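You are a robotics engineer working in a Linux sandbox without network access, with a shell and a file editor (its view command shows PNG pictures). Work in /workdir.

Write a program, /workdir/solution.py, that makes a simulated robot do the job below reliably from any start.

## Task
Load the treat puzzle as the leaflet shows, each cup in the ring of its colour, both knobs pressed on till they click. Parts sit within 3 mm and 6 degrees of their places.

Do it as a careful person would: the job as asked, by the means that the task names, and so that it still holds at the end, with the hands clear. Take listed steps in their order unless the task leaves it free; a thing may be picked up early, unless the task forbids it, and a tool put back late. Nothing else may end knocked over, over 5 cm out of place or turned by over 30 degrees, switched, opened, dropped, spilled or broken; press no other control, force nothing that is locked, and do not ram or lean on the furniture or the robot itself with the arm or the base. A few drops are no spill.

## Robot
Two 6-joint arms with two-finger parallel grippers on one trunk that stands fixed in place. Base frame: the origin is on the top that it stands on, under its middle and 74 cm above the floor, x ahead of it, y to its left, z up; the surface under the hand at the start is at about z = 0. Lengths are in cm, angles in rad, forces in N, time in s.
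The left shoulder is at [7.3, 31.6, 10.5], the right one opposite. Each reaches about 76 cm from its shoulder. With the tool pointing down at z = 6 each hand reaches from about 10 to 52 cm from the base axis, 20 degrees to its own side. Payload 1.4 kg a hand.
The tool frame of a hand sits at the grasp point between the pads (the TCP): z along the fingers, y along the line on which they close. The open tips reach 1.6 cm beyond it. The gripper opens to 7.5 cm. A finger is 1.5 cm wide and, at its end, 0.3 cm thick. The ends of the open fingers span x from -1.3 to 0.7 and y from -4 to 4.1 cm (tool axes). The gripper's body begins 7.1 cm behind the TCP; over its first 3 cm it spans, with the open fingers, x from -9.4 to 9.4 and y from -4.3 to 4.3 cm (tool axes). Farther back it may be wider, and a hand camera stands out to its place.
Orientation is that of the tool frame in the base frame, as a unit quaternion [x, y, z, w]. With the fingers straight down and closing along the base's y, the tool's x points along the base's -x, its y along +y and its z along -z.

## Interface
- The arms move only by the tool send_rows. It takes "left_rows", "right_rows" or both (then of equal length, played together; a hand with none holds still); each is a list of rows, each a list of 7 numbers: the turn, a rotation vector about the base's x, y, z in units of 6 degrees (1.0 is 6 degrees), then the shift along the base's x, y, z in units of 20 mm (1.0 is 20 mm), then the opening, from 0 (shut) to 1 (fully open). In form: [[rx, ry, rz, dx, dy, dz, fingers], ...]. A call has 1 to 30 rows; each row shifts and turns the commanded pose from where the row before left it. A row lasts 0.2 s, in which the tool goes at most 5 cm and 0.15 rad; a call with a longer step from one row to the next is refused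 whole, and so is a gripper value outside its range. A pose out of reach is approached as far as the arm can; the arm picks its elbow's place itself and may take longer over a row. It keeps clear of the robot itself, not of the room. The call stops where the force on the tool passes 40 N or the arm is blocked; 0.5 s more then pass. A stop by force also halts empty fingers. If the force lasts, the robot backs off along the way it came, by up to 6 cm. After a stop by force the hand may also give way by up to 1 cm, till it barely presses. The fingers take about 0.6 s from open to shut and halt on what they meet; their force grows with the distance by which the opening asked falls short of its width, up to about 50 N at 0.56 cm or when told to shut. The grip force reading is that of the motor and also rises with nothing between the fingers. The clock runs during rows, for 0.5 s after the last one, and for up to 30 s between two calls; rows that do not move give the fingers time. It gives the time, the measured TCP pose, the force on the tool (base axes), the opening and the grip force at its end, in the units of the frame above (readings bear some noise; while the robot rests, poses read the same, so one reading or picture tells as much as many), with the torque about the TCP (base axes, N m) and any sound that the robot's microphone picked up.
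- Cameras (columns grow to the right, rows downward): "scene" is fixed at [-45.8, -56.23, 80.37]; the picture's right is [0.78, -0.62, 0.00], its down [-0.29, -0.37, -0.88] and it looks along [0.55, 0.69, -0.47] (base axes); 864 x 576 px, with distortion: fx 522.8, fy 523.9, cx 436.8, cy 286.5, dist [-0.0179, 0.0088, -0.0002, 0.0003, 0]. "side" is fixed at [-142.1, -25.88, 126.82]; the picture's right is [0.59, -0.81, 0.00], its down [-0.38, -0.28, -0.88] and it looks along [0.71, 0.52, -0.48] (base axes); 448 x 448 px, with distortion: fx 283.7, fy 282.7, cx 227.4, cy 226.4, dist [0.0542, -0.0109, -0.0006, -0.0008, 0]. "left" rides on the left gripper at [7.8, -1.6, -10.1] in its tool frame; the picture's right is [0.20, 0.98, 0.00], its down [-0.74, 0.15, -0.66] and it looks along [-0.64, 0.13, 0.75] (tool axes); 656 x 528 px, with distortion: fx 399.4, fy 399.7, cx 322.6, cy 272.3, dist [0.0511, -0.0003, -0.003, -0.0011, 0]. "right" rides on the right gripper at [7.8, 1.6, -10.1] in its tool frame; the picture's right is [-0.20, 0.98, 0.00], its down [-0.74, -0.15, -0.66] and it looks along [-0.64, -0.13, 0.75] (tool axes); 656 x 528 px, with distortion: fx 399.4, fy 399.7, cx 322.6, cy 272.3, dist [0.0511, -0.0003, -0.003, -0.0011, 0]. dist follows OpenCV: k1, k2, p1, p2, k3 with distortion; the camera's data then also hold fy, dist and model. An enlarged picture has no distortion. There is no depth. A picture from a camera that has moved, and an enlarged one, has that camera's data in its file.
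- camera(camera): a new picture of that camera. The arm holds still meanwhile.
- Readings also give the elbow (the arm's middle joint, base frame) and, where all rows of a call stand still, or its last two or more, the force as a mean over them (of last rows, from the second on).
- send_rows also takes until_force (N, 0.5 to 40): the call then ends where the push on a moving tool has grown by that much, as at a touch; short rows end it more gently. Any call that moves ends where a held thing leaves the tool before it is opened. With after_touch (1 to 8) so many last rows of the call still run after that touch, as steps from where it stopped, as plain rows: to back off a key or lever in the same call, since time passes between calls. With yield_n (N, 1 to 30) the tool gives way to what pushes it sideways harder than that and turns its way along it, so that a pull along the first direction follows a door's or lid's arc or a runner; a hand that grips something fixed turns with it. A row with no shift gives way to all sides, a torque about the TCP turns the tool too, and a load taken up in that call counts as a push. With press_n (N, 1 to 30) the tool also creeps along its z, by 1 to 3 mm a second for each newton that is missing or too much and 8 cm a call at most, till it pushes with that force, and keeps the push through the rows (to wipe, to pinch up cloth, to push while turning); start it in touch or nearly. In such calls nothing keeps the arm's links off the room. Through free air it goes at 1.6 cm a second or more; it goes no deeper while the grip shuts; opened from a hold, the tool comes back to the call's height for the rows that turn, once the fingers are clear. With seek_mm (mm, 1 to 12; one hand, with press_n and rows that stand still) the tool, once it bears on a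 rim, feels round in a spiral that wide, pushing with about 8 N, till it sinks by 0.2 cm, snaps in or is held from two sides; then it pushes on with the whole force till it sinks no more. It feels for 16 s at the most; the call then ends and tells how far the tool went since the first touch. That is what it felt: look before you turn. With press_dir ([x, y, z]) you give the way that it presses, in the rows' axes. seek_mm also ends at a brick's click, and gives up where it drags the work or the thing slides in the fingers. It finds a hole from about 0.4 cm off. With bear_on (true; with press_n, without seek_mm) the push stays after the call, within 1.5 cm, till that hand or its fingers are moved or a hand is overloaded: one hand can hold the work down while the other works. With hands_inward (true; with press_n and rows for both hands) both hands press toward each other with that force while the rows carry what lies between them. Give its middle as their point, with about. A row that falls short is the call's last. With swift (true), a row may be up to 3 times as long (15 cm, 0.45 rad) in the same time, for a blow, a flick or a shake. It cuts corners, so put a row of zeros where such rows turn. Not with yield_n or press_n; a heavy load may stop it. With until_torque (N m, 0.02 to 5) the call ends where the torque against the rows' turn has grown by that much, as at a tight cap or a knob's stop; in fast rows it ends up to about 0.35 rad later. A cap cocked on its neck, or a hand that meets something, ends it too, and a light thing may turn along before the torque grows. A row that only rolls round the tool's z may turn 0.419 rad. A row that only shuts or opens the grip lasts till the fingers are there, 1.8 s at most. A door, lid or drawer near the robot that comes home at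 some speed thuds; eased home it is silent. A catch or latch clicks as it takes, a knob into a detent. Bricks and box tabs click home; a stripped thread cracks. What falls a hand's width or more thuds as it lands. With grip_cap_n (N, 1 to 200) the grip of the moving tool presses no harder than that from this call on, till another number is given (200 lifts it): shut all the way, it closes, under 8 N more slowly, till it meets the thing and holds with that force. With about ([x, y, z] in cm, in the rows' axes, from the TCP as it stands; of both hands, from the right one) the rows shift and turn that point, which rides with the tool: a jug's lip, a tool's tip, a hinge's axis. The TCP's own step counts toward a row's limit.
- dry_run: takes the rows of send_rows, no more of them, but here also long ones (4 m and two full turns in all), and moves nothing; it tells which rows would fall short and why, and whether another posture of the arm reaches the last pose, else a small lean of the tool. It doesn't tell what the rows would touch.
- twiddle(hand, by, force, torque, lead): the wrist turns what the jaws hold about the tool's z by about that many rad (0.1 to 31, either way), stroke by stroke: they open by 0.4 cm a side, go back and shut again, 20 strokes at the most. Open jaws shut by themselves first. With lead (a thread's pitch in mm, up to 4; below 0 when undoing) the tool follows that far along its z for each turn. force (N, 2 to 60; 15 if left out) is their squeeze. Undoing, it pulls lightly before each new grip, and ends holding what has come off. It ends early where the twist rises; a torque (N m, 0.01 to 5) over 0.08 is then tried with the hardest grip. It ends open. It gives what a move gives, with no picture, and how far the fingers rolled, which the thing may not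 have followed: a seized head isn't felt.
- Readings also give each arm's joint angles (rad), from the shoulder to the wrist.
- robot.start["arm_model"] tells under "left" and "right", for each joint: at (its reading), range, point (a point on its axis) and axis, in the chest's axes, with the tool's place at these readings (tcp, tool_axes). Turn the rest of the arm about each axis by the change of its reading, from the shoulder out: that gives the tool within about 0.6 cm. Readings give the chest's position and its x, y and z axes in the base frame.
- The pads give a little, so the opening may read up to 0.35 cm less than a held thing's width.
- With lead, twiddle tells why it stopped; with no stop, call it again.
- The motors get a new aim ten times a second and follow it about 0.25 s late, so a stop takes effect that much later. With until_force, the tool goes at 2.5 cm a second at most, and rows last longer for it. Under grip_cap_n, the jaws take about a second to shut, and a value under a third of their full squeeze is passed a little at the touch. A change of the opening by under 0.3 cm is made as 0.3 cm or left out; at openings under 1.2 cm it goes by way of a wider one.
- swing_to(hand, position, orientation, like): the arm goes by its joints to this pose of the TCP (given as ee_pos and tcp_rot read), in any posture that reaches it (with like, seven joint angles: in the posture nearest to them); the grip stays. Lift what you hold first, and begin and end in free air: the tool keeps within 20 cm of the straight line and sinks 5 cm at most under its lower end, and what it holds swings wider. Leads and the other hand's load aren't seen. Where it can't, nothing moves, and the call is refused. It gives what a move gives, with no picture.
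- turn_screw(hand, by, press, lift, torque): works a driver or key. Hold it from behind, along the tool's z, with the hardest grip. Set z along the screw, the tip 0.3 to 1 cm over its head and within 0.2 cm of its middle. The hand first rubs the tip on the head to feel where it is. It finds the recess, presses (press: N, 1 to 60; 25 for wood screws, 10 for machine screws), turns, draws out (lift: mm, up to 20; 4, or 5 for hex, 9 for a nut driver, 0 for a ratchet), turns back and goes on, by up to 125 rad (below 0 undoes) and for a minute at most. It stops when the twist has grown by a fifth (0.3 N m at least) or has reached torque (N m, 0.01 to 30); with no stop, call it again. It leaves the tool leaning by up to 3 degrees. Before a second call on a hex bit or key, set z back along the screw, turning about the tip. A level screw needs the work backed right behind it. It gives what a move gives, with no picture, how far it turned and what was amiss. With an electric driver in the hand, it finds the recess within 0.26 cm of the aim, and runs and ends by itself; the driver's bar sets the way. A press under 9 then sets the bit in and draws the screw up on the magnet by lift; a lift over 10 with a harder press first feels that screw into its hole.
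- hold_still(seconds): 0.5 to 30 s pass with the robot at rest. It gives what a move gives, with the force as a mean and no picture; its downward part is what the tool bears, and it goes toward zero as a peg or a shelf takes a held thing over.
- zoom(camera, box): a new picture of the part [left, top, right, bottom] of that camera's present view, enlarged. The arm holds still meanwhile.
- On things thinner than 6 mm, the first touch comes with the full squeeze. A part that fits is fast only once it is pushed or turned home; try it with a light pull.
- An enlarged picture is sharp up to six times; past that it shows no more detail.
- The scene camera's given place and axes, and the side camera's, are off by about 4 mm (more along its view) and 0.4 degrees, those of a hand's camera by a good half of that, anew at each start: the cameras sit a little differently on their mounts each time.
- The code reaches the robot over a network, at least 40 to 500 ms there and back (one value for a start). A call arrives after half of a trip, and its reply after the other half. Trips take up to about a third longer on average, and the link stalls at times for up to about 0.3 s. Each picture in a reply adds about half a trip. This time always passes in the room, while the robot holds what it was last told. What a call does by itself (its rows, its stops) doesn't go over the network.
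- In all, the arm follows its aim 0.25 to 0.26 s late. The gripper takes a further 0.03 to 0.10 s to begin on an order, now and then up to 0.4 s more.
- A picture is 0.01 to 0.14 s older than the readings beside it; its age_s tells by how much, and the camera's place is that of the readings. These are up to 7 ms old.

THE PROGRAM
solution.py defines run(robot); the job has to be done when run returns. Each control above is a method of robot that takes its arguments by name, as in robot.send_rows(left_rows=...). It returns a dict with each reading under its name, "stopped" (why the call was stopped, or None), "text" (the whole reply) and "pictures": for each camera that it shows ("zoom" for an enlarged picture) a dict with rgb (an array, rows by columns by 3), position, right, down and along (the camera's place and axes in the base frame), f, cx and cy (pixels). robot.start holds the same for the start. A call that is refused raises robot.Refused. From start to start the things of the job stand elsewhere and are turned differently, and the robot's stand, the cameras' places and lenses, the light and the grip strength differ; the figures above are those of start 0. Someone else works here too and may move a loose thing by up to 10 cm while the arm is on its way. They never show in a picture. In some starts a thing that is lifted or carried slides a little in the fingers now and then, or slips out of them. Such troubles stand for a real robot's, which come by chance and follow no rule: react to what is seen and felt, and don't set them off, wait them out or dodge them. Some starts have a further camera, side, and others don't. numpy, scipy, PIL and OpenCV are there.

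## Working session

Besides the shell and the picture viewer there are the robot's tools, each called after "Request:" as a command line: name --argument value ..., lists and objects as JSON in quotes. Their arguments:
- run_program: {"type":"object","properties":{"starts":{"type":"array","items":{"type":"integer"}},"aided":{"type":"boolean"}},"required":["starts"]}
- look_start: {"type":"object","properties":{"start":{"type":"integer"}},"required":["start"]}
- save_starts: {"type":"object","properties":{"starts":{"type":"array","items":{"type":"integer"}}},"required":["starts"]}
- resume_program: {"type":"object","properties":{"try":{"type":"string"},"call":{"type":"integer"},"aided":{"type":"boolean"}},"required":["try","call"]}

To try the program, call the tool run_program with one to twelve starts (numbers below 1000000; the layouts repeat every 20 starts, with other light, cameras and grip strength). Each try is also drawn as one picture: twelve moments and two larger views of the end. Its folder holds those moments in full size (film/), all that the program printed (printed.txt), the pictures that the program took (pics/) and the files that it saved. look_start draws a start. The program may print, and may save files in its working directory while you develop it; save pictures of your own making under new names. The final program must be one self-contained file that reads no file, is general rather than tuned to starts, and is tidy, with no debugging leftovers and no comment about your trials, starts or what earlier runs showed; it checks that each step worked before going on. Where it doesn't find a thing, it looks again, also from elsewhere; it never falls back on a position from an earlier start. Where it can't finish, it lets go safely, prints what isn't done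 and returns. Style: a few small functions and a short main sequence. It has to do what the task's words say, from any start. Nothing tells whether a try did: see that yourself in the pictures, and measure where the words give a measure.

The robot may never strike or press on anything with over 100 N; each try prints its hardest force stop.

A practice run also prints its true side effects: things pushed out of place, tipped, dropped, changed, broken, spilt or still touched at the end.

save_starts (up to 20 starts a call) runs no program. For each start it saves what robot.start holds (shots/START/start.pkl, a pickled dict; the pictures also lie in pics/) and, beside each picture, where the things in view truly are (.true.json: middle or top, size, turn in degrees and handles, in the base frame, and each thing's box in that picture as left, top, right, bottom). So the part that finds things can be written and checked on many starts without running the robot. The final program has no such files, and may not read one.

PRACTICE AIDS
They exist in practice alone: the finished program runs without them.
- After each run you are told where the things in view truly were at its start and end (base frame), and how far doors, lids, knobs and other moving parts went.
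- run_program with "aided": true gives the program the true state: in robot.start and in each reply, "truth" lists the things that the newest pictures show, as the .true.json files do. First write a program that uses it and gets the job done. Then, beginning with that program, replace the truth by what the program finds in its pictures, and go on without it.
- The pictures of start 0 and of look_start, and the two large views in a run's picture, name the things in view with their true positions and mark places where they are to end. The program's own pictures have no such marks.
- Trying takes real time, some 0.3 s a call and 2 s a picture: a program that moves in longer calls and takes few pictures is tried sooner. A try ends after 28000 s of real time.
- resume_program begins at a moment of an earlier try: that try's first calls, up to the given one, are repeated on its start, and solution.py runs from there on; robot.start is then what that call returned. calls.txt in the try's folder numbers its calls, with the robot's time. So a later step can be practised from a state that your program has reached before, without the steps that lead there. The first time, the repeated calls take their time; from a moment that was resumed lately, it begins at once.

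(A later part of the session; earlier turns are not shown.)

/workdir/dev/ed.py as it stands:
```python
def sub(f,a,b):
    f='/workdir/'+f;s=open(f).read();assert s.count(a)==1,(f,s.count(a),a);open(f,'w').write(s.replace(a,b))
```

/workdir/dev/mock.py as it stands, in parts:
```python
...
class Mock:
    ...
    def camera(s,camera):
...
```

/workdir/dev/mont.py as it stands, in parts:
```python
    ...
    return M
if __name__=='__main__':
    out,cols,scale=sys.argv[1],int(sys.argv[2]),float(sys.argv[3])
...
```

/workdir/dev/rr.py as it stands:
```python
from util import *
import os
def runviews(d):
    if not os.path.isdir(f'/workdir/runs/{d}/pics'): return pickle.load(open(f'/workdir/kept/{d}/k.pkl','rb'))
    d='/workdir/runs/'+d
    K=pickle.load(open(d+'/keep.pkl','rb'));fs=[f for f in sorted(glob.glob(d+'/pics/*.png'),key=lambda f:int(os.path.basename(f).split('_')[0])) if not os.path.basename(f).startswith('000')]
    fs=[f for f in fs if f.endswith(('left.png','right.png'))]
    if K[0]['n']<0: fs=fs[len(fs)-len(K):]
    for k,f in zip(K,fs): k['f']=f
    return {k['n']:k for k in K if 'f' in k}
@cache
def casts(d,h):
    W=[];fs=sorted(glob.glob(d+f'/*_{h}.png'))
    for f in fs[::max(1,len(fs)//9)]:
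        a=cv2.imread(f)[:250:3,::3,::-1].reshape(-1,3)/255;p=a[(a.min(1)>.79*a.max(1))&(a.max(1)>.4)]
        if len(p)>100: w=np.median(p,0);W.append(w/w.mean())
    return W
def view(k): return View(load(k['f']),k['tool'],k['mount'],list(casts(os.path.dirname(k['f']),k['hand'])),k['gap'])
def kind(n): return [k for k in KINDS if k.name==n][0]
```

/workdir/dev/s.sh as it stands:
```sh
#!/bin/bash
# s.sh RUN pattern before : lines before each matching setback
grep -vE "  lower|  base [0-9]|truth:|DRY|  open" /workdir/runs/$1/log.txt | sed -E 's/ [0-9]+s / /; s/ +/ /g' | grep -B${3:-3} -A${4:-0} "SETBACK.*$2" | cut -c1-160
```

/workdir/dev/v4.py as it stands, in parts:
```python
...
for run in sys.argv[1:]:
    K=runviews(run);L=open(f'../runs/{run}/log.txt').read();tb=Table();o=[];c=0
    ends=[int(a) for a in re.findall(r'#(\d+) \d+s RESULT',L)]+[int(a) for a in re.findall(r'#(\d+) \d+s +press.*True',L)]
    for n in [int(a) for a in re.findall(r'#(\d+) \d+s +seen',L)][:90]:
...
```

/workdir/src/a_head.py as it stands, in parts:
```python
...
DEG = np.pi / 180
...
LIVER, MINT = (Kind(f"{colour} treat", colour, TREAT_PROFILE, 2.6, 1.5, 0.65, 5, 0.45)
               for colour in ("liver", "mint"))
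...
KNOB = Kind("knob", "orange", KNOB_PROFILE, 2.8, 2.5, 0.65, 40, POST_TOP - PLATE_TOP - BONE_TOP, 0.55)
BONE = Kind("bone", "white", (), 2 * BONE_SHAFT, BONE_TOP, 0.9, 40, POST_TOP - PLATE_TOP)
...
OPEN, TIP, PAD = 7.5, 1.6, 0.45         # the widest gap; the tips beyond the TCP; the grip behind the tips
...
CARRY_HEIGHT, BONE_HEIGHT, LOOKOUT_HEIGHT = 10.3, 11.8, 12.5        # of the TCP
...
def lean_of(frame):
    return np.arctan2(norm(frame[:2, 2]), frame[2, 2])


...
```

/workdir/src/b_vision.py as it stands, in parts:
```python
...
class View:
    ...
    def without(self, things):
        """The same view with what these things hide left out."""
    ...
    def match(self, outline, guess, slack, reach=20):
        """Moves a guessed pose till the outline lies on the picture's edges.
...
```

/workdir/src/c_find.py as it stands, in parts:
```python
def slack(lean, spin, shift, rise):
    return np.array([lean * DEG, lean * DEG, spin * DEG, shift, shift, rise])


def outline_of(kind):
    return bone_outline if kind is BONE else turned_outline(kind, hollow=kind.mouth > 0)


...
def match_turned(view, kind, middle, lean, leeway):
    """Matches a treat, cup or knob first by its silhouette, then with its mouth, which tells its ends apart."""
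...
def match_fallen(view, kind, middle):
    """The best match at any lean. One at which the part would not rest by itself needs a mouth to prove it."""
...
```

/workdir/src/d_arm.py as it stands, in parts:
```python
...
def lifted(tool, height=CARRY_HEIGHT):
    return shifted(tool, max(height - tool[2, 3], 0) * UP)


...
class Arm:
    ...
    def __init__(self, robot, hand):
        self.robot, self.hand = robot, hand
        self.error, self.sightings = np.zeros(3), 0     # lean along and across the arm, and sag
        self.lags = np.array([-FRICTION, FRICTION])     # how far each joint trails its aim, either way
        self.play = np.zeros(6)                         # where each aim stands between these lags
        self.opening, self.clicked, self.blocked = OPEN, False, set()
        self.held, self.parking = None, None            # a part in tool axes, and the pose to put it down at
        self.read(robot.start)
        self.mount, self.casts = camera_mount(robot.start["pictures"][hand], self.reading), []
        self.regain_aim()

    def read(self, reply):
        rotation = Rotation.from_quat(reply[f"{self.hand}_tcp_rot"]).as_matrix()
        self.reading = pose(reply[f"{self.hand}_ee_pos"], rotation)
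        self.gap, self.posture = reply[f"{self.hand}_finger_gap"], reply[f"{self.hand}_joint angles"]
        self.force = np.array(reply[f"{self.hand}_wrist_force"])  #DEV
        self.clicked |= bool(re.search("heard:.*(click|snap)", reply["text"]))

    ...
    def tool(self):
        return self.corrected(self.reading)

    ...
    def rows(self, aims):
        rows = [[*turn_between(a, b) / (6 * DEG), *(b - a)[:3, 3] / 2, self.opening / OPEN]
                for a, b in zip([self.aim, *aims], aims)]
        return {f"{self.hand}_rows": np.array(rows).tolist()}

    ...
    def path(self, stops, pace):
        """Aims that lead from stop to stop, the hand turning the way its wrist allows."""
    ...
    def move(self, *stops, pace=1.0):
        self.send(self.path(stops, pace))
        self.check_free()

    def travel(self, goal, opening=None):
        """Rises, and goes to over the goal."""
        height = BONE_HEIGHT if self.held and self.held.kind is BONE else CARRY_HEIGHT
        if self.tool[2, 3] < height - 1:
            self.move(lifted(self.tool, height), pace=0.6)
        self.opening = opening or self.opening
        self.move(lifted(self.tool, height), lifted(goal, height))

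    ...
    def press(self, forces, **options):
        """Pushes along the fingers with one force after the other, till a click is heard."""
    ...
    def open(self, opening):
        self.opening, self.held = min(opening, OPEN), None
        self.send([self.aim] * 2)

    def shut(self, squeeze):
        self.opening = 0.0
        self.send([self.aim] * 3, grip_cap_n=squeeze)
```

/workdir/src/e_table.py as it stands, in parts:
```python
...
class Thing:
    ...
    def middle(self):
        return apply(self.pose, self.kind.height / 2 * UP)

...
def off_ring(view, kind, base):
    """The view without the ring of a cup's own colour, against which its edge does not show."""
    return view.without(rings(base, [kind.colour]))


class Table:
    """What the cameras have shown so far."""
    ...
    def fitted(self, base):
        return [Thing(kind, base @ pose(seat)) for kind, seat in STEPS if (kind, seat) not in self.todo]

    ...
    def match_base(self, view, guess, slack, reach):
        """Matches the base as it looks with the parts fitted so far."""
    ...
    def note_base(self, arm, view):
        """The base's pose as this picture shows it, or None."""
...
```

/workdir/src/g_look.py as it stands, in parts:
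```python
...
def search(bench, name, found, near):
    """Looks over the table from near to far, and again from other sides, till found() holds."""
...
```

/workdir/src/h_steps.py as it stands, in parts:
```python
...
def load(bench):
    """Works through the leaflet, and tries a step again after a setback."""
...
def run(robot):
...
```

```bash
cd /workdir/dev; cat > v5.py <<'E'
"""stats of seat matches for fitted parts"""
from rr import *
import sys,re
from multiprocessing import Pool
def one(run):
    K=runviews(run);L=open(f'../runs/{run}/log.txt').read();tb=Table();out=[]
    ends=[int(a) for a in re.findall(r'#(\d+) \d+s RESULT',L)]+[int(a) for a in re.findall(r'#(\d+) \d+s +press.*True',L)]
    ends=[e for e in ends if not re.search(f'#{e} \\d+s SETBACK',L)]
    ns=sorted({int(a) for a in re.findall(r'#(\d+) \d+s +base',L)})
    for m in ns:
        if m not in K: continue
        k=K[m];tb.done=min(sum(e<m for e in ends),13)
        if run.endswith('416'):
            if m>620: break
            tb.done=min(tb.done,3) if m>290 else tb.done
        if run.endswith('414') and m>264:
            tb.done=3
            if m>620: break
        if not tb.done: continue
        v=view(k)
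        if k['held']: v=v.without([Thing(kind(k['held'][0]),k['tool']@k['held'][1])])
        class A: sightings=4;tool=k['tool'];hand=k['hand'];learn_level=lambda b:None
        base=tb.note_base(A,v)
        if base is None: continue
        bm=tb.match_base(v,base,slack(.01,.01,.001,.001),3)
        F=tb.fitted(base)
        for t in F:
            if t.kind is KNOB: continue
            o=[x for x in F if x is not t and x.middle[2]>t.middle[2]-.3]
            w=off_ring(v,t.kind,base).without(o)
            mt=w.match(outline_of(t.kind),t.pose,slack(.5,1,.15,.03),8);n=round((mt.hits+1)/mt.share-1)
            out.append(dict(run=run,n=m,kind=t.kind.name,i=F.index(t),hits=mt.hits,N=n,share=mt.share,off=norm((inv(t.pose)@mt.pose)[:2,3]),dist=norm(t.middle-v.camera[:3,3]),bh=bm.hits,bs=bm.share,base=base,done=tb.done))
    return out
if __name__=='__main__':
    runs=sorted(os.path.basename(r) for r in glob.glob('../runs/03[34]_*') if os.path.isdir(r+'/pics'))
    with Pool(2) as p: R=sum(p.map(one,runs,1),[])
    pickle.dump(R,open('v5.pkl','wb'));print(len(R))
E
export OMP_NUM_THREADS=1 OPENBLAS_NUM_THREADS=1; time python3 v5.py
```

```text
4686
real	2m27.021s
user	4m43.145s
sys	0m1.228s
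```

```bash
cd /workdir/dev; python3 - <<'E'
import pickle,numpy as np
R=pickle.load(open('v5.pkl','rb'))
bad=lambda r:(r['run'].endswith('416') and r['n']>290) or (r['run'].endswith('414') and r['n']>264)
for kd in('liver','mint','bone','cup'):
    X=[r for r in R if kd in r['kind'] and not bad(r) and r['N']>=30]
    s=np.array([r['share'] for r in X]);o=np.array([r['off'] for r in X])
    print(kd,len(X),np.percentile(s,[0,.5,2,10,50]).round(2),np.percentile(o,[50,90,99,100]).round(2))
    for r in sorted(X,key=lambda r:r['share'])[:7]+sorted(X,key=lambda r:-r['off'])[:4]: print('   ',r['run'],r['n'],r['i'],r['hits'],r['N'],round(r['share'],2),'off',round(r['off'],2),'d',round(r['dist']),r['bh'],round(r['bs'],2))
print('BAD')
for run in('416','414'):
  for i in range(3):
    print(run,i,' '.join(f"{r['n']}:{r['hits']}/{r['N']},{r['off']:.1f}" for r in R if bad(r) and r['run'].endswith(run) and r['i']==i and r['N']>=20))
E
```

```text
liver 431 [0.39 0.43 0.58 0.71 0.83] [0.07 0.14 0.21 0.5 ]
    033_start319 517 2 23 60 0.39 off 0.09 d 29 154 0.95
    034_start403 313 2 23 57 0.41 off 0.08 d 28 298 0.84
    033_start319 521 2 25 60 0.43 off 0.08 d 29 192 0.96
    034_start403 236 2 14 31 0.47 off 0.09 d 33 127 0.94
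    033_start300 290 0 17 35 0.5 off 0.21 d 49 143 0.75
    034_start403 236 0 19 36 0.54 off 0.09 d 27 127 0.94
    033_start319 517 1 24 45 0.54 off 0.01 d 32 154 0.95
    033_start319 244 1 30 42 0.72 off 0.5 d 35 96 0.9
    034_start413 290 1 24 40 0.61 off 0.34 d 39 47 0.8
    033_start312 107 1 50 72 0.7 off 0.26 d 34 232 0.84
    033_start301 270 1 25 30 0.84 off 0.24 d 31 137 0.94
mint 649 [0.01 0.48 0.62 0.68 0.79] [0.09 0.19 0.39 0.47]
    033_start312 470 5 0 72 0.01 off 0.0 d 19 235 0.71
    033_start312 477 5 0 72 0.01 off 0.0 d 26 167 0.68
    033_start312 481 5 0 72 0.01 off 0.0 d 21 186 0.7
    033_start304 299 3 24 52 0.47 off 0.14 d 36 75 0.93
    034_start409 298 6 20 42 0.49 off 0.12 d 41 80 0.87
    034_start405 258 3 25 52 0.49 off 0.32 d 38 178 0.84
    034_start413 294 3 24 46 0.53 off 0.36 d 39 61 0.94
    034_start419 285 5 55 72 0.77 off 0.47 d 50 192 0.69
    034_start405 303 4 28 35 0.81 off 0.46 d 36 65 0.88
    033_start312 308 5 36 42 0.86 off 0.45 d 46 153 0.81
    033_start308 384 4 40 54 0.75 off 0.43 d 36 188 0.87
bone 262 [0.53 0.54 0.63 0.74 0.89] [0.04 0.08 0.12 0.15]
    033_start312 652 7 39 75 0.53 off 0.06 d 27 184 0.86
    033_start308 459 7 31 58 0.54 off 0.03 d 14 106 0.7
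    034_start413 479 7 32 59 0.55 off 0.06 d 15 124 0.79
    033_start304 591 7 43 71 0.61 off 0.1 d 28 152 0.81
    034_start409 557 7 68 111 0.62 off 0.04 d 31 164 0.77
    034_start418 563 7 64 104 0.62 off 0.05 d 26 135 0.78
    034_start418 559 7 58 90 0.65 off 0.07 d 27 195 0.85
    033_start315 431 7 56 62 0.9 off 0.15 d 43 63 0.89
    033_start304 448 7 35 46 0.77 off 0.14 d 21 57 0.95
    033_start310 654 7 73 108 0.68 off 0.12 d 21 113 0.7
    033_start315 627 7 76 112 0.68 off 0.11 d 21 120 0.73
cup 56 [0.71 0.77 0.91 0.94 1.  ] [0.07 0.12 0.19 0.23]
    033_start317 562 10 21 30 0.71 off 0.08 d 19 152 0.85
    034_start413 380 8 31 34 0.91 off 0.07 d 34 122 0.88
    033_start302 383 9 32 35 0.92 off 0.07 d 29 171 0.87
    033_start319 1005 10 28 30 0.94 off 0.04 d 31 159 0.96
    033_start304 562 10 30 32 0.94 off 0.15 d 27 173 0.89
    033_start310 547 8 32 34 0.94 off 0.06 d 28 146 0.86
    033_start306 557 11 34 36 0.95 off 0.23 d 43 62 0.91
    033_start306 557 11 34 36 0.95 off 0.23 d 43 62 0.91
    033_start304 562 10 30 32 0.94 off 0.15 d 27 173 0.89
    033_start304 380 8 30 30 1.0 off 0.13 d 30 180 0.94
    033_start300 652 10 31 31 1.0 off 0.12 d 33 182 0.84
BAD
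416 0 294:24/38,0.4 298:20/36,0.5 302:31/72,0.4 331:65/72,0.8 334:34/72,0.6 346:36/72,0.5 350:34/72,0.5 586:21/72,0.4 612:38/72,0.5 615:45/72,0.8 619:27/72,0.3
416 1 294:41/72,0.8 298:38/72,0.8 302:37/55,0.7 313:19/37,0.5 331:51/72,0.8 334:45/72,0.7 346:29/72,0.6 350:31/72,0.5 586:26/72,0.4 612:33/72,0.4 615:45/72,0.7 619:33/72,0.3
416 2 294:58/72,0.6 298:56/72,0.6 302:29/37,0.6 313:39/72,0.3 350:38/55,0.5 586:4/53,0.0 612:48/72,0.3 615:56/72,0.6 619:6/28,0.1
414 0 312:10/31,0.1 336:15/39,0.3 340:37/72,0.4 344:25/53,0.4 348:27/72,0.2 386:34/72,0.4 425:31/56,0.7 446:28/60,0.7 462:14/29,0.3 497:13/28,0.1 550:19/44,0.1 553:37/72,0.4
414 1 312:0/55,0.0 336:0/30,0.0 340:0/72,0.0 344:0/72,0.0 348:0/72,0.0 361:0/68,0.0 386:65/72,0.1 425:61/72,0.1 446:46/50,0.1 462:25/28,0.2 533:60/72,0.1 550:66/72,0.2 553:64/72,0.1
414 2 268:27/27,0.1 272:27/27,0.1 312:57/72,0.1 340:60/72,0.1 344:53/72,0.1 348:70/72,0.1 361:55/72,0.1 386:63/72,0.1 425:62/72,0.1 446:61/72,0.1 462:44/55,0.1 497:43/47,0.1 533:30/30,0.2 550:57/72,0.1 553:48/61,0.1
```

```bash
cd /workdir/dev; python3 - <<'E'
s=open('v5.py').read()
s=s.replace("            if t.kind is KNOB: continue\n","            if t.kind not in (LIVER,MINT): continue\n")
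s=s.replace("            out.append(dict(run=run,","""            if n<25: continue
            up=match_turned(w,t.kind,t.middle,(0,0,0),1);fa=match_fallen(w,t.kind,t.middle);ray=t.middle-v.camera[:3,3];ray/=norm(ray)
            D=lambda x:(x.score,x.share,lean_of(x.pose)/DEG,norm(np.cross(ray,Thing(t.kind,x.pose).middle-t.middle)))
            out.append(dict(up=D(up),fa=D(fa),sc=mt.score,run=run,""")
open('v6.py','w').write(s.replace('v5.pkl','v6.pkl'))
E
export OMP_NUM_THREADS=1 OPENBLAS_NUM_THREADS=1; time python3 v6.py
python3 - <<'E'
import pickle,numpy as np
R=pickle.load(open('v6.pkl','rb'))
bad=lambda r:(r['run'].endswith('416') and r['n']>290) or (r['run'].endswith('414') and r['n']>264 and r['i']==0)
f=lambda r:f"{r['run'][-3:]} {r['n']} i{r['i']} {r['hits']}/{r['N']} sc{r['sc']:.0f} off{r['off']:.2f} d{r['dist']:.0f} up {np.round(r['up'],1).tolist()} fa {np.round(r['fa'],1).tolist()}"
X=[r for r in R if not bad(r) and r['hits']>0]
for r in sorted([r for r in X if r['fa'][2]>20],key=lambda r:-(r['fa'][0]-r['sc']))[:8]: print(f(r))
print('BAD')
for r in R:
    if bad(r) and r['N']>40: print(f(r))
E
```

```text
1231
301 123 i2 54/72 sc47 off0.02 d25 up [59.0, 0.9, 0.6, 0.0] fa [72.0, 1.0, 80.1, 0.0]
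302 250 i5 46/72 sc37 off0.07 d27 up [45.6, 0.7, 0.7, 0.0] fa [61.8, 0.9, 80.7, 0.0]
300 268 i0 56/72 sc49 off0.11 d27 up [59.0, 0.9, 0.7, 0.1] fa [72.0, 1.0, 83.4, 0.1]
304 299 i3 24/52 sc16 off0.14 d36 up [41.4, 0.8, 0.8, 0.1] fa [38.1, 0.8, 84.7, 0.2]
301 270 i5 51/72 sc43 off0.06 d25 up [54.8, 0.8, 0.3, 0.0] fa [64.7, 0.9, 89.8, 0.1]
301 266 i5 50/72 sc42 off0.06 d25 up [53.5, 0.8, 0.4, 0.0] fa [63.2, 0.9, 86.7, 0.1]
311 339 i4 46/72 sc37 off0.12 d23 up [44.3, 0.7, 0.6, 0.2] fa [57.6, 0.9, 86.3, 0.1]
308 377 i4 46/67 sc38 off0.08 d29 up [54.8, 0.8, 0.5, 0.1] fa [58.8, 0.9, 81.0, 0.1]
BAD
414 340 i0 37/72 sc27 off0.40 d23 up [23.5, 0.5, 0.4, 0.5] fa [67.6, 1.0, 88.7, 0.5]
414 344 i0 25/53 sc17 off0.39 d23 up [15.1, 0.5, 0.1, 0.5] fa [35.8, 0.9, 89.6, 0.5]
414 348 i0 27/72 sc17 off0.18 d21 up [17.6, 0.4, 0.3, 0.3] fa [64.7, 0.9, 89.6, 0.3]
414 386 i0 34/72 sc24 off0.43 d22 up [20.5, 0.4, 0.2, 0.6] fa [64.7, 0.9, 86.8, 0.5]
414 425 i0 31/56 sc23 off0.69 d22 up [28.3, 0.7, 0.2, 0.7] fa [51.0, 1.0, 89.0, 0.6]
414 446 i0 28/60 sc19 off0.73 d22 up [27.4, 0.6, 0.0, 0.7] fa [57.1, 0.9, 88.8, 0.6]
414 550 i0 19/44 sc13 off0.06 d24 up [23.5, 0.8, 0.3, 0.8] fa [38.0, 1.0, 86.9, 0.4]
414 553 i0 37/72 sc27 off0.41 d24 up [28.9, 0.5, 0.2, 0.4] fa [69.0, 1.0, 86.3, 0.5]
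416 294 i1 41/72 sc31 off0.76 d24 up [36.9, 0.6, 0.3, 0.6] fa [72.0, 1.0, 85.7, 0.6]
416 294 i2 58/72 sc52 off0.59 d23 up [56.2, 0.8, 0.8, 0.5] fa [69.0, 1.0, 88.4, 0.5]
416 298 i1 38/72 sc28 off0.77 d25 up [34.5, 0.6, 0.2, 0.6] fa [72.0, 1.0, 86.8, 0.6]
416 298 i2 56/72 sc49 off0.59 d23 up [53.5, 0.8, 0.8, 0.5] fa [67.6, 1.0, 89.2, 0.5]
416 302 i0 31/72 sc21 off0.43 d29 up [44.3, 0.7, 0.5, 0.6] fa [70.5, 1.0, 86.9, 0.6]
416 302 i1 37/55 sc30 off0.74 d26 up [33.9, 0.7, 0.3, 0.6] fa [58.0, 1.0, 86.4, 0.6]
416 313 i2 39/72 sc29 off0.30 d25 up [32.2, 0.6, 0.3, 0.2] fa [61.8, 0.9, 89.1, 0.3]
416 331 i0 65/72 sc62 off0.76 d23 up [64.7, 0.9, 1.0, 0.6] fa [70.5, 1.0, 88.3, 0.6]
416 331 i1 51/72 sc43 off0.77 d24 up [48.2, 0.8, 0.6, 0.6] fa [72.0, 1.0, 88.0, 0.6]
416 334 i0 34/72 sc24 off0.65 d34 up [40.6, 0.7, 0.4, 0.6] fa [61.8, 0.9, 86.6, 0.6]
416 334 i1 45/72 sc36 off0.74 d32 up [50.8, 0.8, 0.3, 0.6] fa [70.5, 1.0, 85.1, 0.6]
416 346 i0 36/72 sc26 off0.52 d35 up [33.2, 0.7, 0.2, 0.6] fa [49.9, 0.9, 84.6, 0.6]
416 346 i1 29/72 sc19 off0.63 d35 up [40.1, 0.8, 0.3, 0.7] fa [52.1, 0.9, 86.6, 0.7]
416 350 i0 34/72 sc24 off0.50 d35 up [31.2, 0.7, 0.2, 0.5] fa [50.1, 0.9, 87.8, 0.5]
416 350 i1 31/72 sc21 off0.48 d35 up [37.8, 0.8, 0.2, 0.6] fa [48.1, 0.9, 85.6, 0.5]
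416 350 i2 38/55 sc32 off0.53 d35 up [33.6, 0.8, 0.3, 0.4] fa [36.8, 0.9, 85.3, 0.5]
416 586 i0 21/72 sc12 off0.42 d23 up [16.7, 0.4, 0.2, 0.5] fa [72.0, 1.0, 88.9, 0.5]
416 586 i1 26/72 sc16 off0.40 d20 up [15.8, 0.4, 0.4, 0.4] fa [72.0, 1.0, 89.1, 0.4]
416 586 i2 4/53 sc1 off0.04 d18 up [18.6, 0.4, 0.8, 0.6] fa [71.0, 1.0, 89.5, 0.5]
416 612 i0 38/72 sc28 off0.53 d26 up [39.3, 0.7, 0.2, 0.6] fa [72.0, 1.0, 85.8, 0.5]
416 612 i1 33/72 sc23 off0.40 d24 up [40.6, 0.7, 0.2, 0.5] fa [72.0, 1.0, 86.1, 0.5]
416 612 i2 48/72 sc39 off0.30 d23 up [40.6, 0.7, 0.2, 0.3] fa [66.1, 0.9, 87.4, 0.3]
416 615 i0 45/72 sc36 off0.76 d31 up [44.3, 0.7, 0.2, 0.6] fa [67.6, 1.0, 83.4, 0.6]
416 615 i1 45/72 sc36 off0.73 d29 up [41.8, 0.7, 0.2, 0.6] fa [70.5, 1.0, 85.4, 0.6]
416 615 i2 56/72 sc49 off0.58 d27 up [46.9, 0.8, 0.7, 0.5] fa [67.6, 1.0, 86.8, 0.5]
416 619 i0 27/72 sc17 off0.34 d30 up [21.5, 0.5, 0.3, 0.5] fa [59.0, 0.9, 89.4, 0.4]
416 619 i1 33/72 sc23 off0.26 d28 up [34.6, 0.6, 0.2, 0.4] fa [49.5, 0.8, 80.7, 0.4]
real	5m14.940s
user	10m1.173s
sys	0m1.347s
```

```bash
cd /workdir/dev; python3 - <<'E'
import pickle,numpy as np
R=pickle.load(open('v6.pkl','rb'))
bad=lambda r:(r['run'].endswith('416') and r['n']>290) or (r['run'].endswith('414') and r['n']>264 and r['i']==0)
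f=lambda r:f"{r['run'][-3:]} {r['n']} i{r['i']} {r['hits']}/{r['N']} sc{r['sc']:.0f} off{r['off']:.2f} d{r['dist']:.0f} bh{r['bh']} up {np.round(r['up'],2).tolist()} fa {np.round(r['fa'],2).tolist()}"
for key in('fa','up'):
  X=[r for r in R if not bad(r) and r[key][0]>(46 if key=='fa' else 15) and r['dist']<33]
  print(len(X),np.percentile([r[key][3] for r in X],[50,90,99]).round(2))
  for r in sorted(X,key=lambda r:-r[key][3])[:7]: print(f(r))
  print(sorted(round(r[key][3],2) for r in R if bad(r) and r['N']>40))
E
```

```text
695 [0.07 0.14 0.18]
414 348 i1 0/72 sc0 off0.00 d20 bh191 up [0.0, 0.01, 0.0, 0.0] fa [69.03, 0.97, 0.35, 2.66]
414 344 i1 0/72 sc0 off0.00 d21 bh312 up [61.81, 0.9, 1.1, 2.61] fa [58.99, 0.88, 0.94, 2.62]
418 255 i6 58/72 sc52 off0.18 d26 bh388 up [56.22, 0.85, 0.29, 0.2] fa [61.81, 0.9, 81.62, 0.2]
317 106 i1 48/62 sc42 off0.15 d18 bh215 up [55.58, 0.95, 1.17, 0.19] fa [55.58, 0.95, 1.23, 0.19]
315 372 i5 57/72 sc51 off0.11 d29 bh355 up [49.48, 0.78, 0.24, 0.09] fa [56.22, 0.85, 82.12, 0.19]
414 553 i2 48/61 sc43 off0.14 d21 bh299 up [58.51, 0.98, 0.99, 0.18] fa [56.04, 0.97, 1.01, 0.19]
301 489 i5 62/72 sc58 off0.26 d30 bh297 up [56.22, 0.85, 0.22, 0.18] fa [54.85, 0.84, 0.23, 0.18]
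[np.float64(0.28), np.float64(0.32), np.float64(0.34), np.float64(0.38), np.float64(0.39), np.float64(0.42), np.float64(0.44), np.float64(0.46), np.float64(0.46), np.float64(0.47), np.float64(0.47), np.float64(0.47), np.float64(0.48), np.float64(0.49), np.float64(0.5), np.float64(0.5), np.float64(0.51), np.float64(0.51), np.float64(0.54), np.float64(0.54), np.float64(0.55), np.float64(0.55), np.float64(0.56), np.float64(0.57), np.float64(0.58), np.float64(0.59), np.float64(0.59), np.float64(0.59), np.float64(0.59), np.float64(0.59), np.float64(0.59), np.float64(0.6), np.float64(0.63), np.float64(0.64), np.float64(0.68)]
1090 [0.08 0.16 0.29]
414 340 i1 0/72 sc0 off0.00 d21 bh285 up [58.99, 0.88, 1.03, 2.62] fa [0.0, 0.01, 90.0, 0.0]
414 344 i1 0/72 sc0 off0.00 d21 bh312 up [61.81, 0.9, 1.1, 2.61] fa [58.99, 0.88, 0.94, 2.62]
319 517 i2 23/60 sc14 off0.09 d29 bh154 up [19.3, 0.55, 0.3, 1.08] fa [21.3, 0.62, 86.54, 1.17]
319 521 i2 25/60 sc16 off0.08 d29 bh192 up [19.5, 0.56, 0.24, 1.08] fa [21.99, 0.62, 84.59, 1.14]
315 244 i4 20/28 sc17 off0.12 d26 bh223 up [18.03, 0.52, 0.07, 0.64] fa [18.78, 0.67, 88.85, 0.4]
317 255 i4 32/38 sc29 off0.11 d18 bh74 up [15.02, 0.51, 0.41, 0.42] fa [19.3, 0.55, 79.91, 0.78]
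418 248 i4 61/72 sc56 off0.02 d22 bh337 up [31.1, 0.58, 0.1, 0.37] fa [32.23, 0.59, 0.11, 0.37]
[np.float64(0.24), np.float64(0.3), np.float64(0.31), np.float64(0.39), np.float64(0.4), np.float64(0.42), np.float64(0.43), np.float64(0.46), np.float64(0.5), np.float64(0.5), np.float64(0.5), np.float64(0.51), np.float64(0.51), np.float64(0.51), np.float64(0.51), np.float64(0.53), np.float64(0.55), np.float64(0.56), np.float64(0.57), np.float64(0.59), np.float64(0.6), np.float64(0.61), np.float64(0.61), np.float64(0.61), np.float64(0.61), np.float64(0.61), np.float64(0.61), np.float64(0.61), np.float64(0.62), np.float64(0.62), np.float64(0.64), np.float64(0.68), np.float64(0.68), np.float64(0.73), np.float64(0.84)]
```

```bash
cd /workdir; for r in runs/024_* runs/033_* runs/034_*; do grep -B8 "RESULT bone" $r/log.txt | grep -E "seated|RESULT" | sed -E 's/^#[0-9]+ [0-9]+s +//; s/ +/ /g; s/RESULT bone//' | tr '\n' ' '; echo ${r: -3}; done
```

```text
seated? [0.9 0.3 0.2]  [ 1.2 -0.6 -0.2] 105 0.91 203
seated? [ 1.2 -0.1 1.4]  [-0.9 0.4 -0.2] 105 0.91 205
seated? [ 0.6 -0.4 1. ]  [-0. 0.1 -0.2] 107 0.93 207
seated? [ 1.4 -0.6 -0.2]  [ 0.2 0.4 -0.2] 95 0.8 209
seated? [0.8 0. 0.2]  [ 0.7 -0.1 -0. ] 104 0.85 213
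seated? [1. 0.6 0.7]  [ 0.8 -0.2 -0.2] 88 0.73 214
seated? [ 1.1 -0.2 0.6]  [ 0.6 0.1 -0.2] 92 0.77 216
seated? [0.6 0. 0.2]  [ 1. -0.1 -0.1] 102 0.86 218
seated? [ 0.4 -0.4 0.1]  [ 0.4 0.1 -0.2] 105 0.9 300
seated? [-0.9 -0. 0.4]  [-0.2 0.2 -0.1] 92 0.72 301
seated? [0.6 0.3 0.4]  [ 1. -0.5 -0.1] 101 0.86 302
seated? [-0.5 -0. 3.2]  [-0.9 -0.2 -0.2] 108 0.92 304
seated? [1.2 0.2 1.8]  [-0.1 -0.7 -0.2] 108 0.92 306
seated? [ 0.9 -0.7 -0.2]  [-1. -0.3 -0.2] 87 0.73 308
seated? [ 0.6 -0.2 0.1]  [-1. -0.1 -0.2] 95 0.81 310
seated? [0.7 0.2 0.6]  [-0.9 0.4 -0.2] 108 0.9 311
seated? [ 1.2 -0.1 -0.1]  [ 0.7 -0. -0.1] 110 0.92 312
seated? [ 1.3 -0.5 0.6]  [-1.1 -0.2 -0.2] 96 0.79 315
seated? [ 0.2 -0.3 0.7]  [-0.6 -0.4 -0.1] 111 0.92 317
seated? [-0.4 -0. 0.4]  [ 0.6 -0.1 -0.1] 111 0.92 319
seated? [0.9 0.6 1.6]  [-0.2 0.6 -0.2] 109 0.92 403
seated? [ 1.1 -0.4 0.8]  [-1. 0.1 -0.2] 108 0.92 405
seated? [0.8 0.2 0.4]  [-0. 0.5 -0.2] 106 0.92 407
seated? [1.1 0.4 0.4]  [ 0.6 -0.5 -0.1] 91 0.76 409
seated? [-0.8 0. 0.3]  [ 1. 0. -0.] 106 0.86 413
seated? [ 0.9 -0.3 3. ]  [-3.4 -0.4 0.8] 73 0.69 414
seated? [1.3 0.3 3.5]  [-3.5 0.1 0.7] 70 0.57 416
seated? [0.2 0.1 0.6]  [ 0.4 -0.1 -0.1] 103 0.83 417
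seated? [0.4 0.5 0.5]  [ 0.7 -0.7 -0. ] 109 0.91 418
seated? [0.5 0. 0.2]  [ 0.4 -0.4 -0.2] 109 0.92 419
```

```bash
cd /workdir; cp -r src /workdir/kept/src_034; cd dev; python3 - <<'E'
from ed import sub
# --- arm: remember the open width
sub('src/d_arm.py','''        self.opening, self.clicked, self.blocked = OPEN, False, set()
''','''        self.opening, self.gripping = OPEN, False       # how wide the fingers last were, and whether they are shut
        self.aloft = None                               # where the last travel ended
        self.clicked, self.blocked = False, set()
''')
sub('src/d_arm.py','''*(b - a)[:3, 3] / 2, self.opening / OPEN]''','''*(b - a)[:3, 3] / 2, 0 if self.gripping else self.opening / OPEN]''')
sub('src/d_arm.py','''        self.opening, self.held = min(opening, OPEN), None
''','''        self.opening, self.gripping, self.held = opening, False, None
''')
sub('src/d_arm.py','''        self.opening = 0.0
''','''        self.gripping = True
''')
sub('src/d_arm.py','''    def travel(self, goal, opening=None):
        """Rises, and goes to over the goal."""
        height = BONE_HEIGHT if self.held and self.held.kind is BONE else CARRY_HEIGHT
        if self.tool[2, 3] < height - 1:
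            self.move(lifted(self.tool, height), pace=0.6)
''','''    def rise(self, height, pace):
        """Goes straight up or, where the robot itself is in the way, back the way it came."""
        try:
            self.move(lifted(self.tool, height), pace=pace)
        except Setback:
            if self.tool[2, 3] < height - 2:
                self.move(self.aloft, pace=pace)
            raise

    def travel(self, goal, opening=None):
        """Rises, and goes to over the goal."""
        height = BONE_HEIGHT if self.held and self.held.kind is BONE else CARRY_HEIGHT
        if self.tool[2, 3] < height - 1:
            self.rise(height, pace=0.6)
''')
E
grep -n "SETBACK out of reach" -l ../runs/0[23]*/log.txt | head; grep -h "NOTE" ../runs/0[23]*/log.txt | sed -E 's/^#[0-9]+ [0-9]+s //; s/[0-9.]+/N/g' | cut -c1-130 | sort | uniq -c | sort -rn | head -20
```

```text
../runs/024_start209/log.txt
../runs/033_start319/log.txt
../runs/034_start419/log.txt
     65 NOTE send_rows ['heard: snap']
     30 NOTE send_rows ['left hand out of reach, approached as far as the arm can: row N (row N: the arm would meet the other arm; shor']
     12 NOTE send_rows ['stopped in row N (left hand): the held thing left the tool; the commanded pose is now the measured one']
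      5 NOTE send_rows ['the right tool went since the first touch: [N, N, -N]', 'stopped in row N (right hand): it sank and bears again, 
      3 NOTE send_rows ['the left tool went since the first touch: [N, -N, -N]', 'stopped in row N (left hand): it sank and bears again, o
      3 NOTE send_rows ['stopped in row N (right hand): the held thing left the tool; the commanded pose is now the measured one']
      2 NOTE send_rows ['the left tool went since the first touch: [N, N, -N]', 'stopped in row N (left hand): it sank and bears again, or
      2 NOTE send_rows ['the left tool went since the first touch: [-N, -N, -N]']
      2 NOTE send_rows ['heard: pop']
      1 NOTE send_rows ['the right tool went since the first touch: [N, -N, -N]', 'stopped in row N (right hand): it sank and bears again,
      1 NOTE send_rows ['the right tool went since the first touch: [-N, N, -N]']
      1 NOTE send_rows ['the right tool went since the first touch: [-N, -N, -N]', 'stopped in row N (right hand): it sank and bears again
      1 NOTE send_rows ['the left tool went since the first touch: [N, -N, N]']
      1 NOTE send_rows ['the left tool went since the first touch: [N, -N, -N]']
      1 NOTE send_rows ['the left tool went since the first touch: [-N, N, -N]']
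      1 NOTE send_rows ['the left tool went since the first touch: [-N, -N, N]']
      1 NOTE send_rows ['the left tool went since the first touch: [-N, -N, -N]', 'stopped in row N (left hand): it sank and bears again, 
      1 NOTE send_rows ['heard: thud', 'stopped in row N (left hand): the held thing left the tool; the commanded pose is now the measured
      1 NOTE send_rows ["left hand out of reach, approached as far as the arm can: row N (row N: the arm would meet the robot's body;"]
      1 NOTE send_rows ["left hand out of reach, approached as far as the arm can: row N (row N: the arm would meet the robot's body; s"]
```

```bash
cd /workdir/dev; ./s.sh 024_start209 "out of reach" 5 3; ./s.sh 033_start319 "out of reach" 5 3; grep -h "DRY" ../runs/03[34]*/log.txt | sed -E 's/^#[0-9]+ [0-9]+s //; s/[0-9.]+/N/g; s/.*(the arm would[^;)]*|joint[^;)]*|reach[^;)]*).*/\1/' | cut -c1-100 | sort | uniq -c | sort -rn | head
```

```text
#368 seated? [1.2 0.3 1. ]
#372 sight 68 0.73 [ 0.6 -0.1 1.7]
#372 RESULT red cup [ 0.8 -0.1 0.1] 30 0.97
#379 PLAN yellow cup True left 0.1 tilt -8 [ 3.9 -10.5 2.8] -105 [16.6 17.1 4.6] -102 tilt -8
#380 NOTE send_rows ["left hand out of reach, approached as far as the arm can: row 26 (row 26: the arm would meet the robot's body;"]
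#381 SETBACK out of reach
#385 seen left blue[ 28.2 -11.9 1.2]
#387 PLAN yellow cup True left 0.1 tilt -8 [ 3.9 -10.5 2.8] -105 [15.2 15.9 4.6] -102 tilt -8
#389 seen left yell[ 2.6 -12. 0.5]
#146 PLAN liver treat True left 0.4 tilt 0 [ 9. 16.9 2.6] -30 [33.1 7.1 4. ] 61 tilt 0
#148 seen left mint[27.1 27.4 0.3] live[ 8.7 17. 0.3]
#151 pick [-0.9 -0.9 -0.9] 64 0.89
#153 pick [-0.2 0.2 0.1] 64 0.89
#154 NOTE send_rows ["left hand out of reach, approached as far as the arm can: row 1 (row 1: the arm would meet the robot's body; s"]
#155 SETBACK out of reach
#159 seen left live[ 8.6 17. 0.3] mint[26.9 27.2 0.5]
#165 PLAN liver treat True right 0.7 tilt -16 [ 8.7 16.7 2.7] 105 [32.3 7.3 4.2] 59 tilt -16
#167 seen right live[ 6.6 18.9 0.9] mint[25.5 29. 0.7]
    191 the arm would meet the robot's body
      7 the arm would meet the other arm
      4 joint N at its end (N is at the shoulder
      1 reach
```

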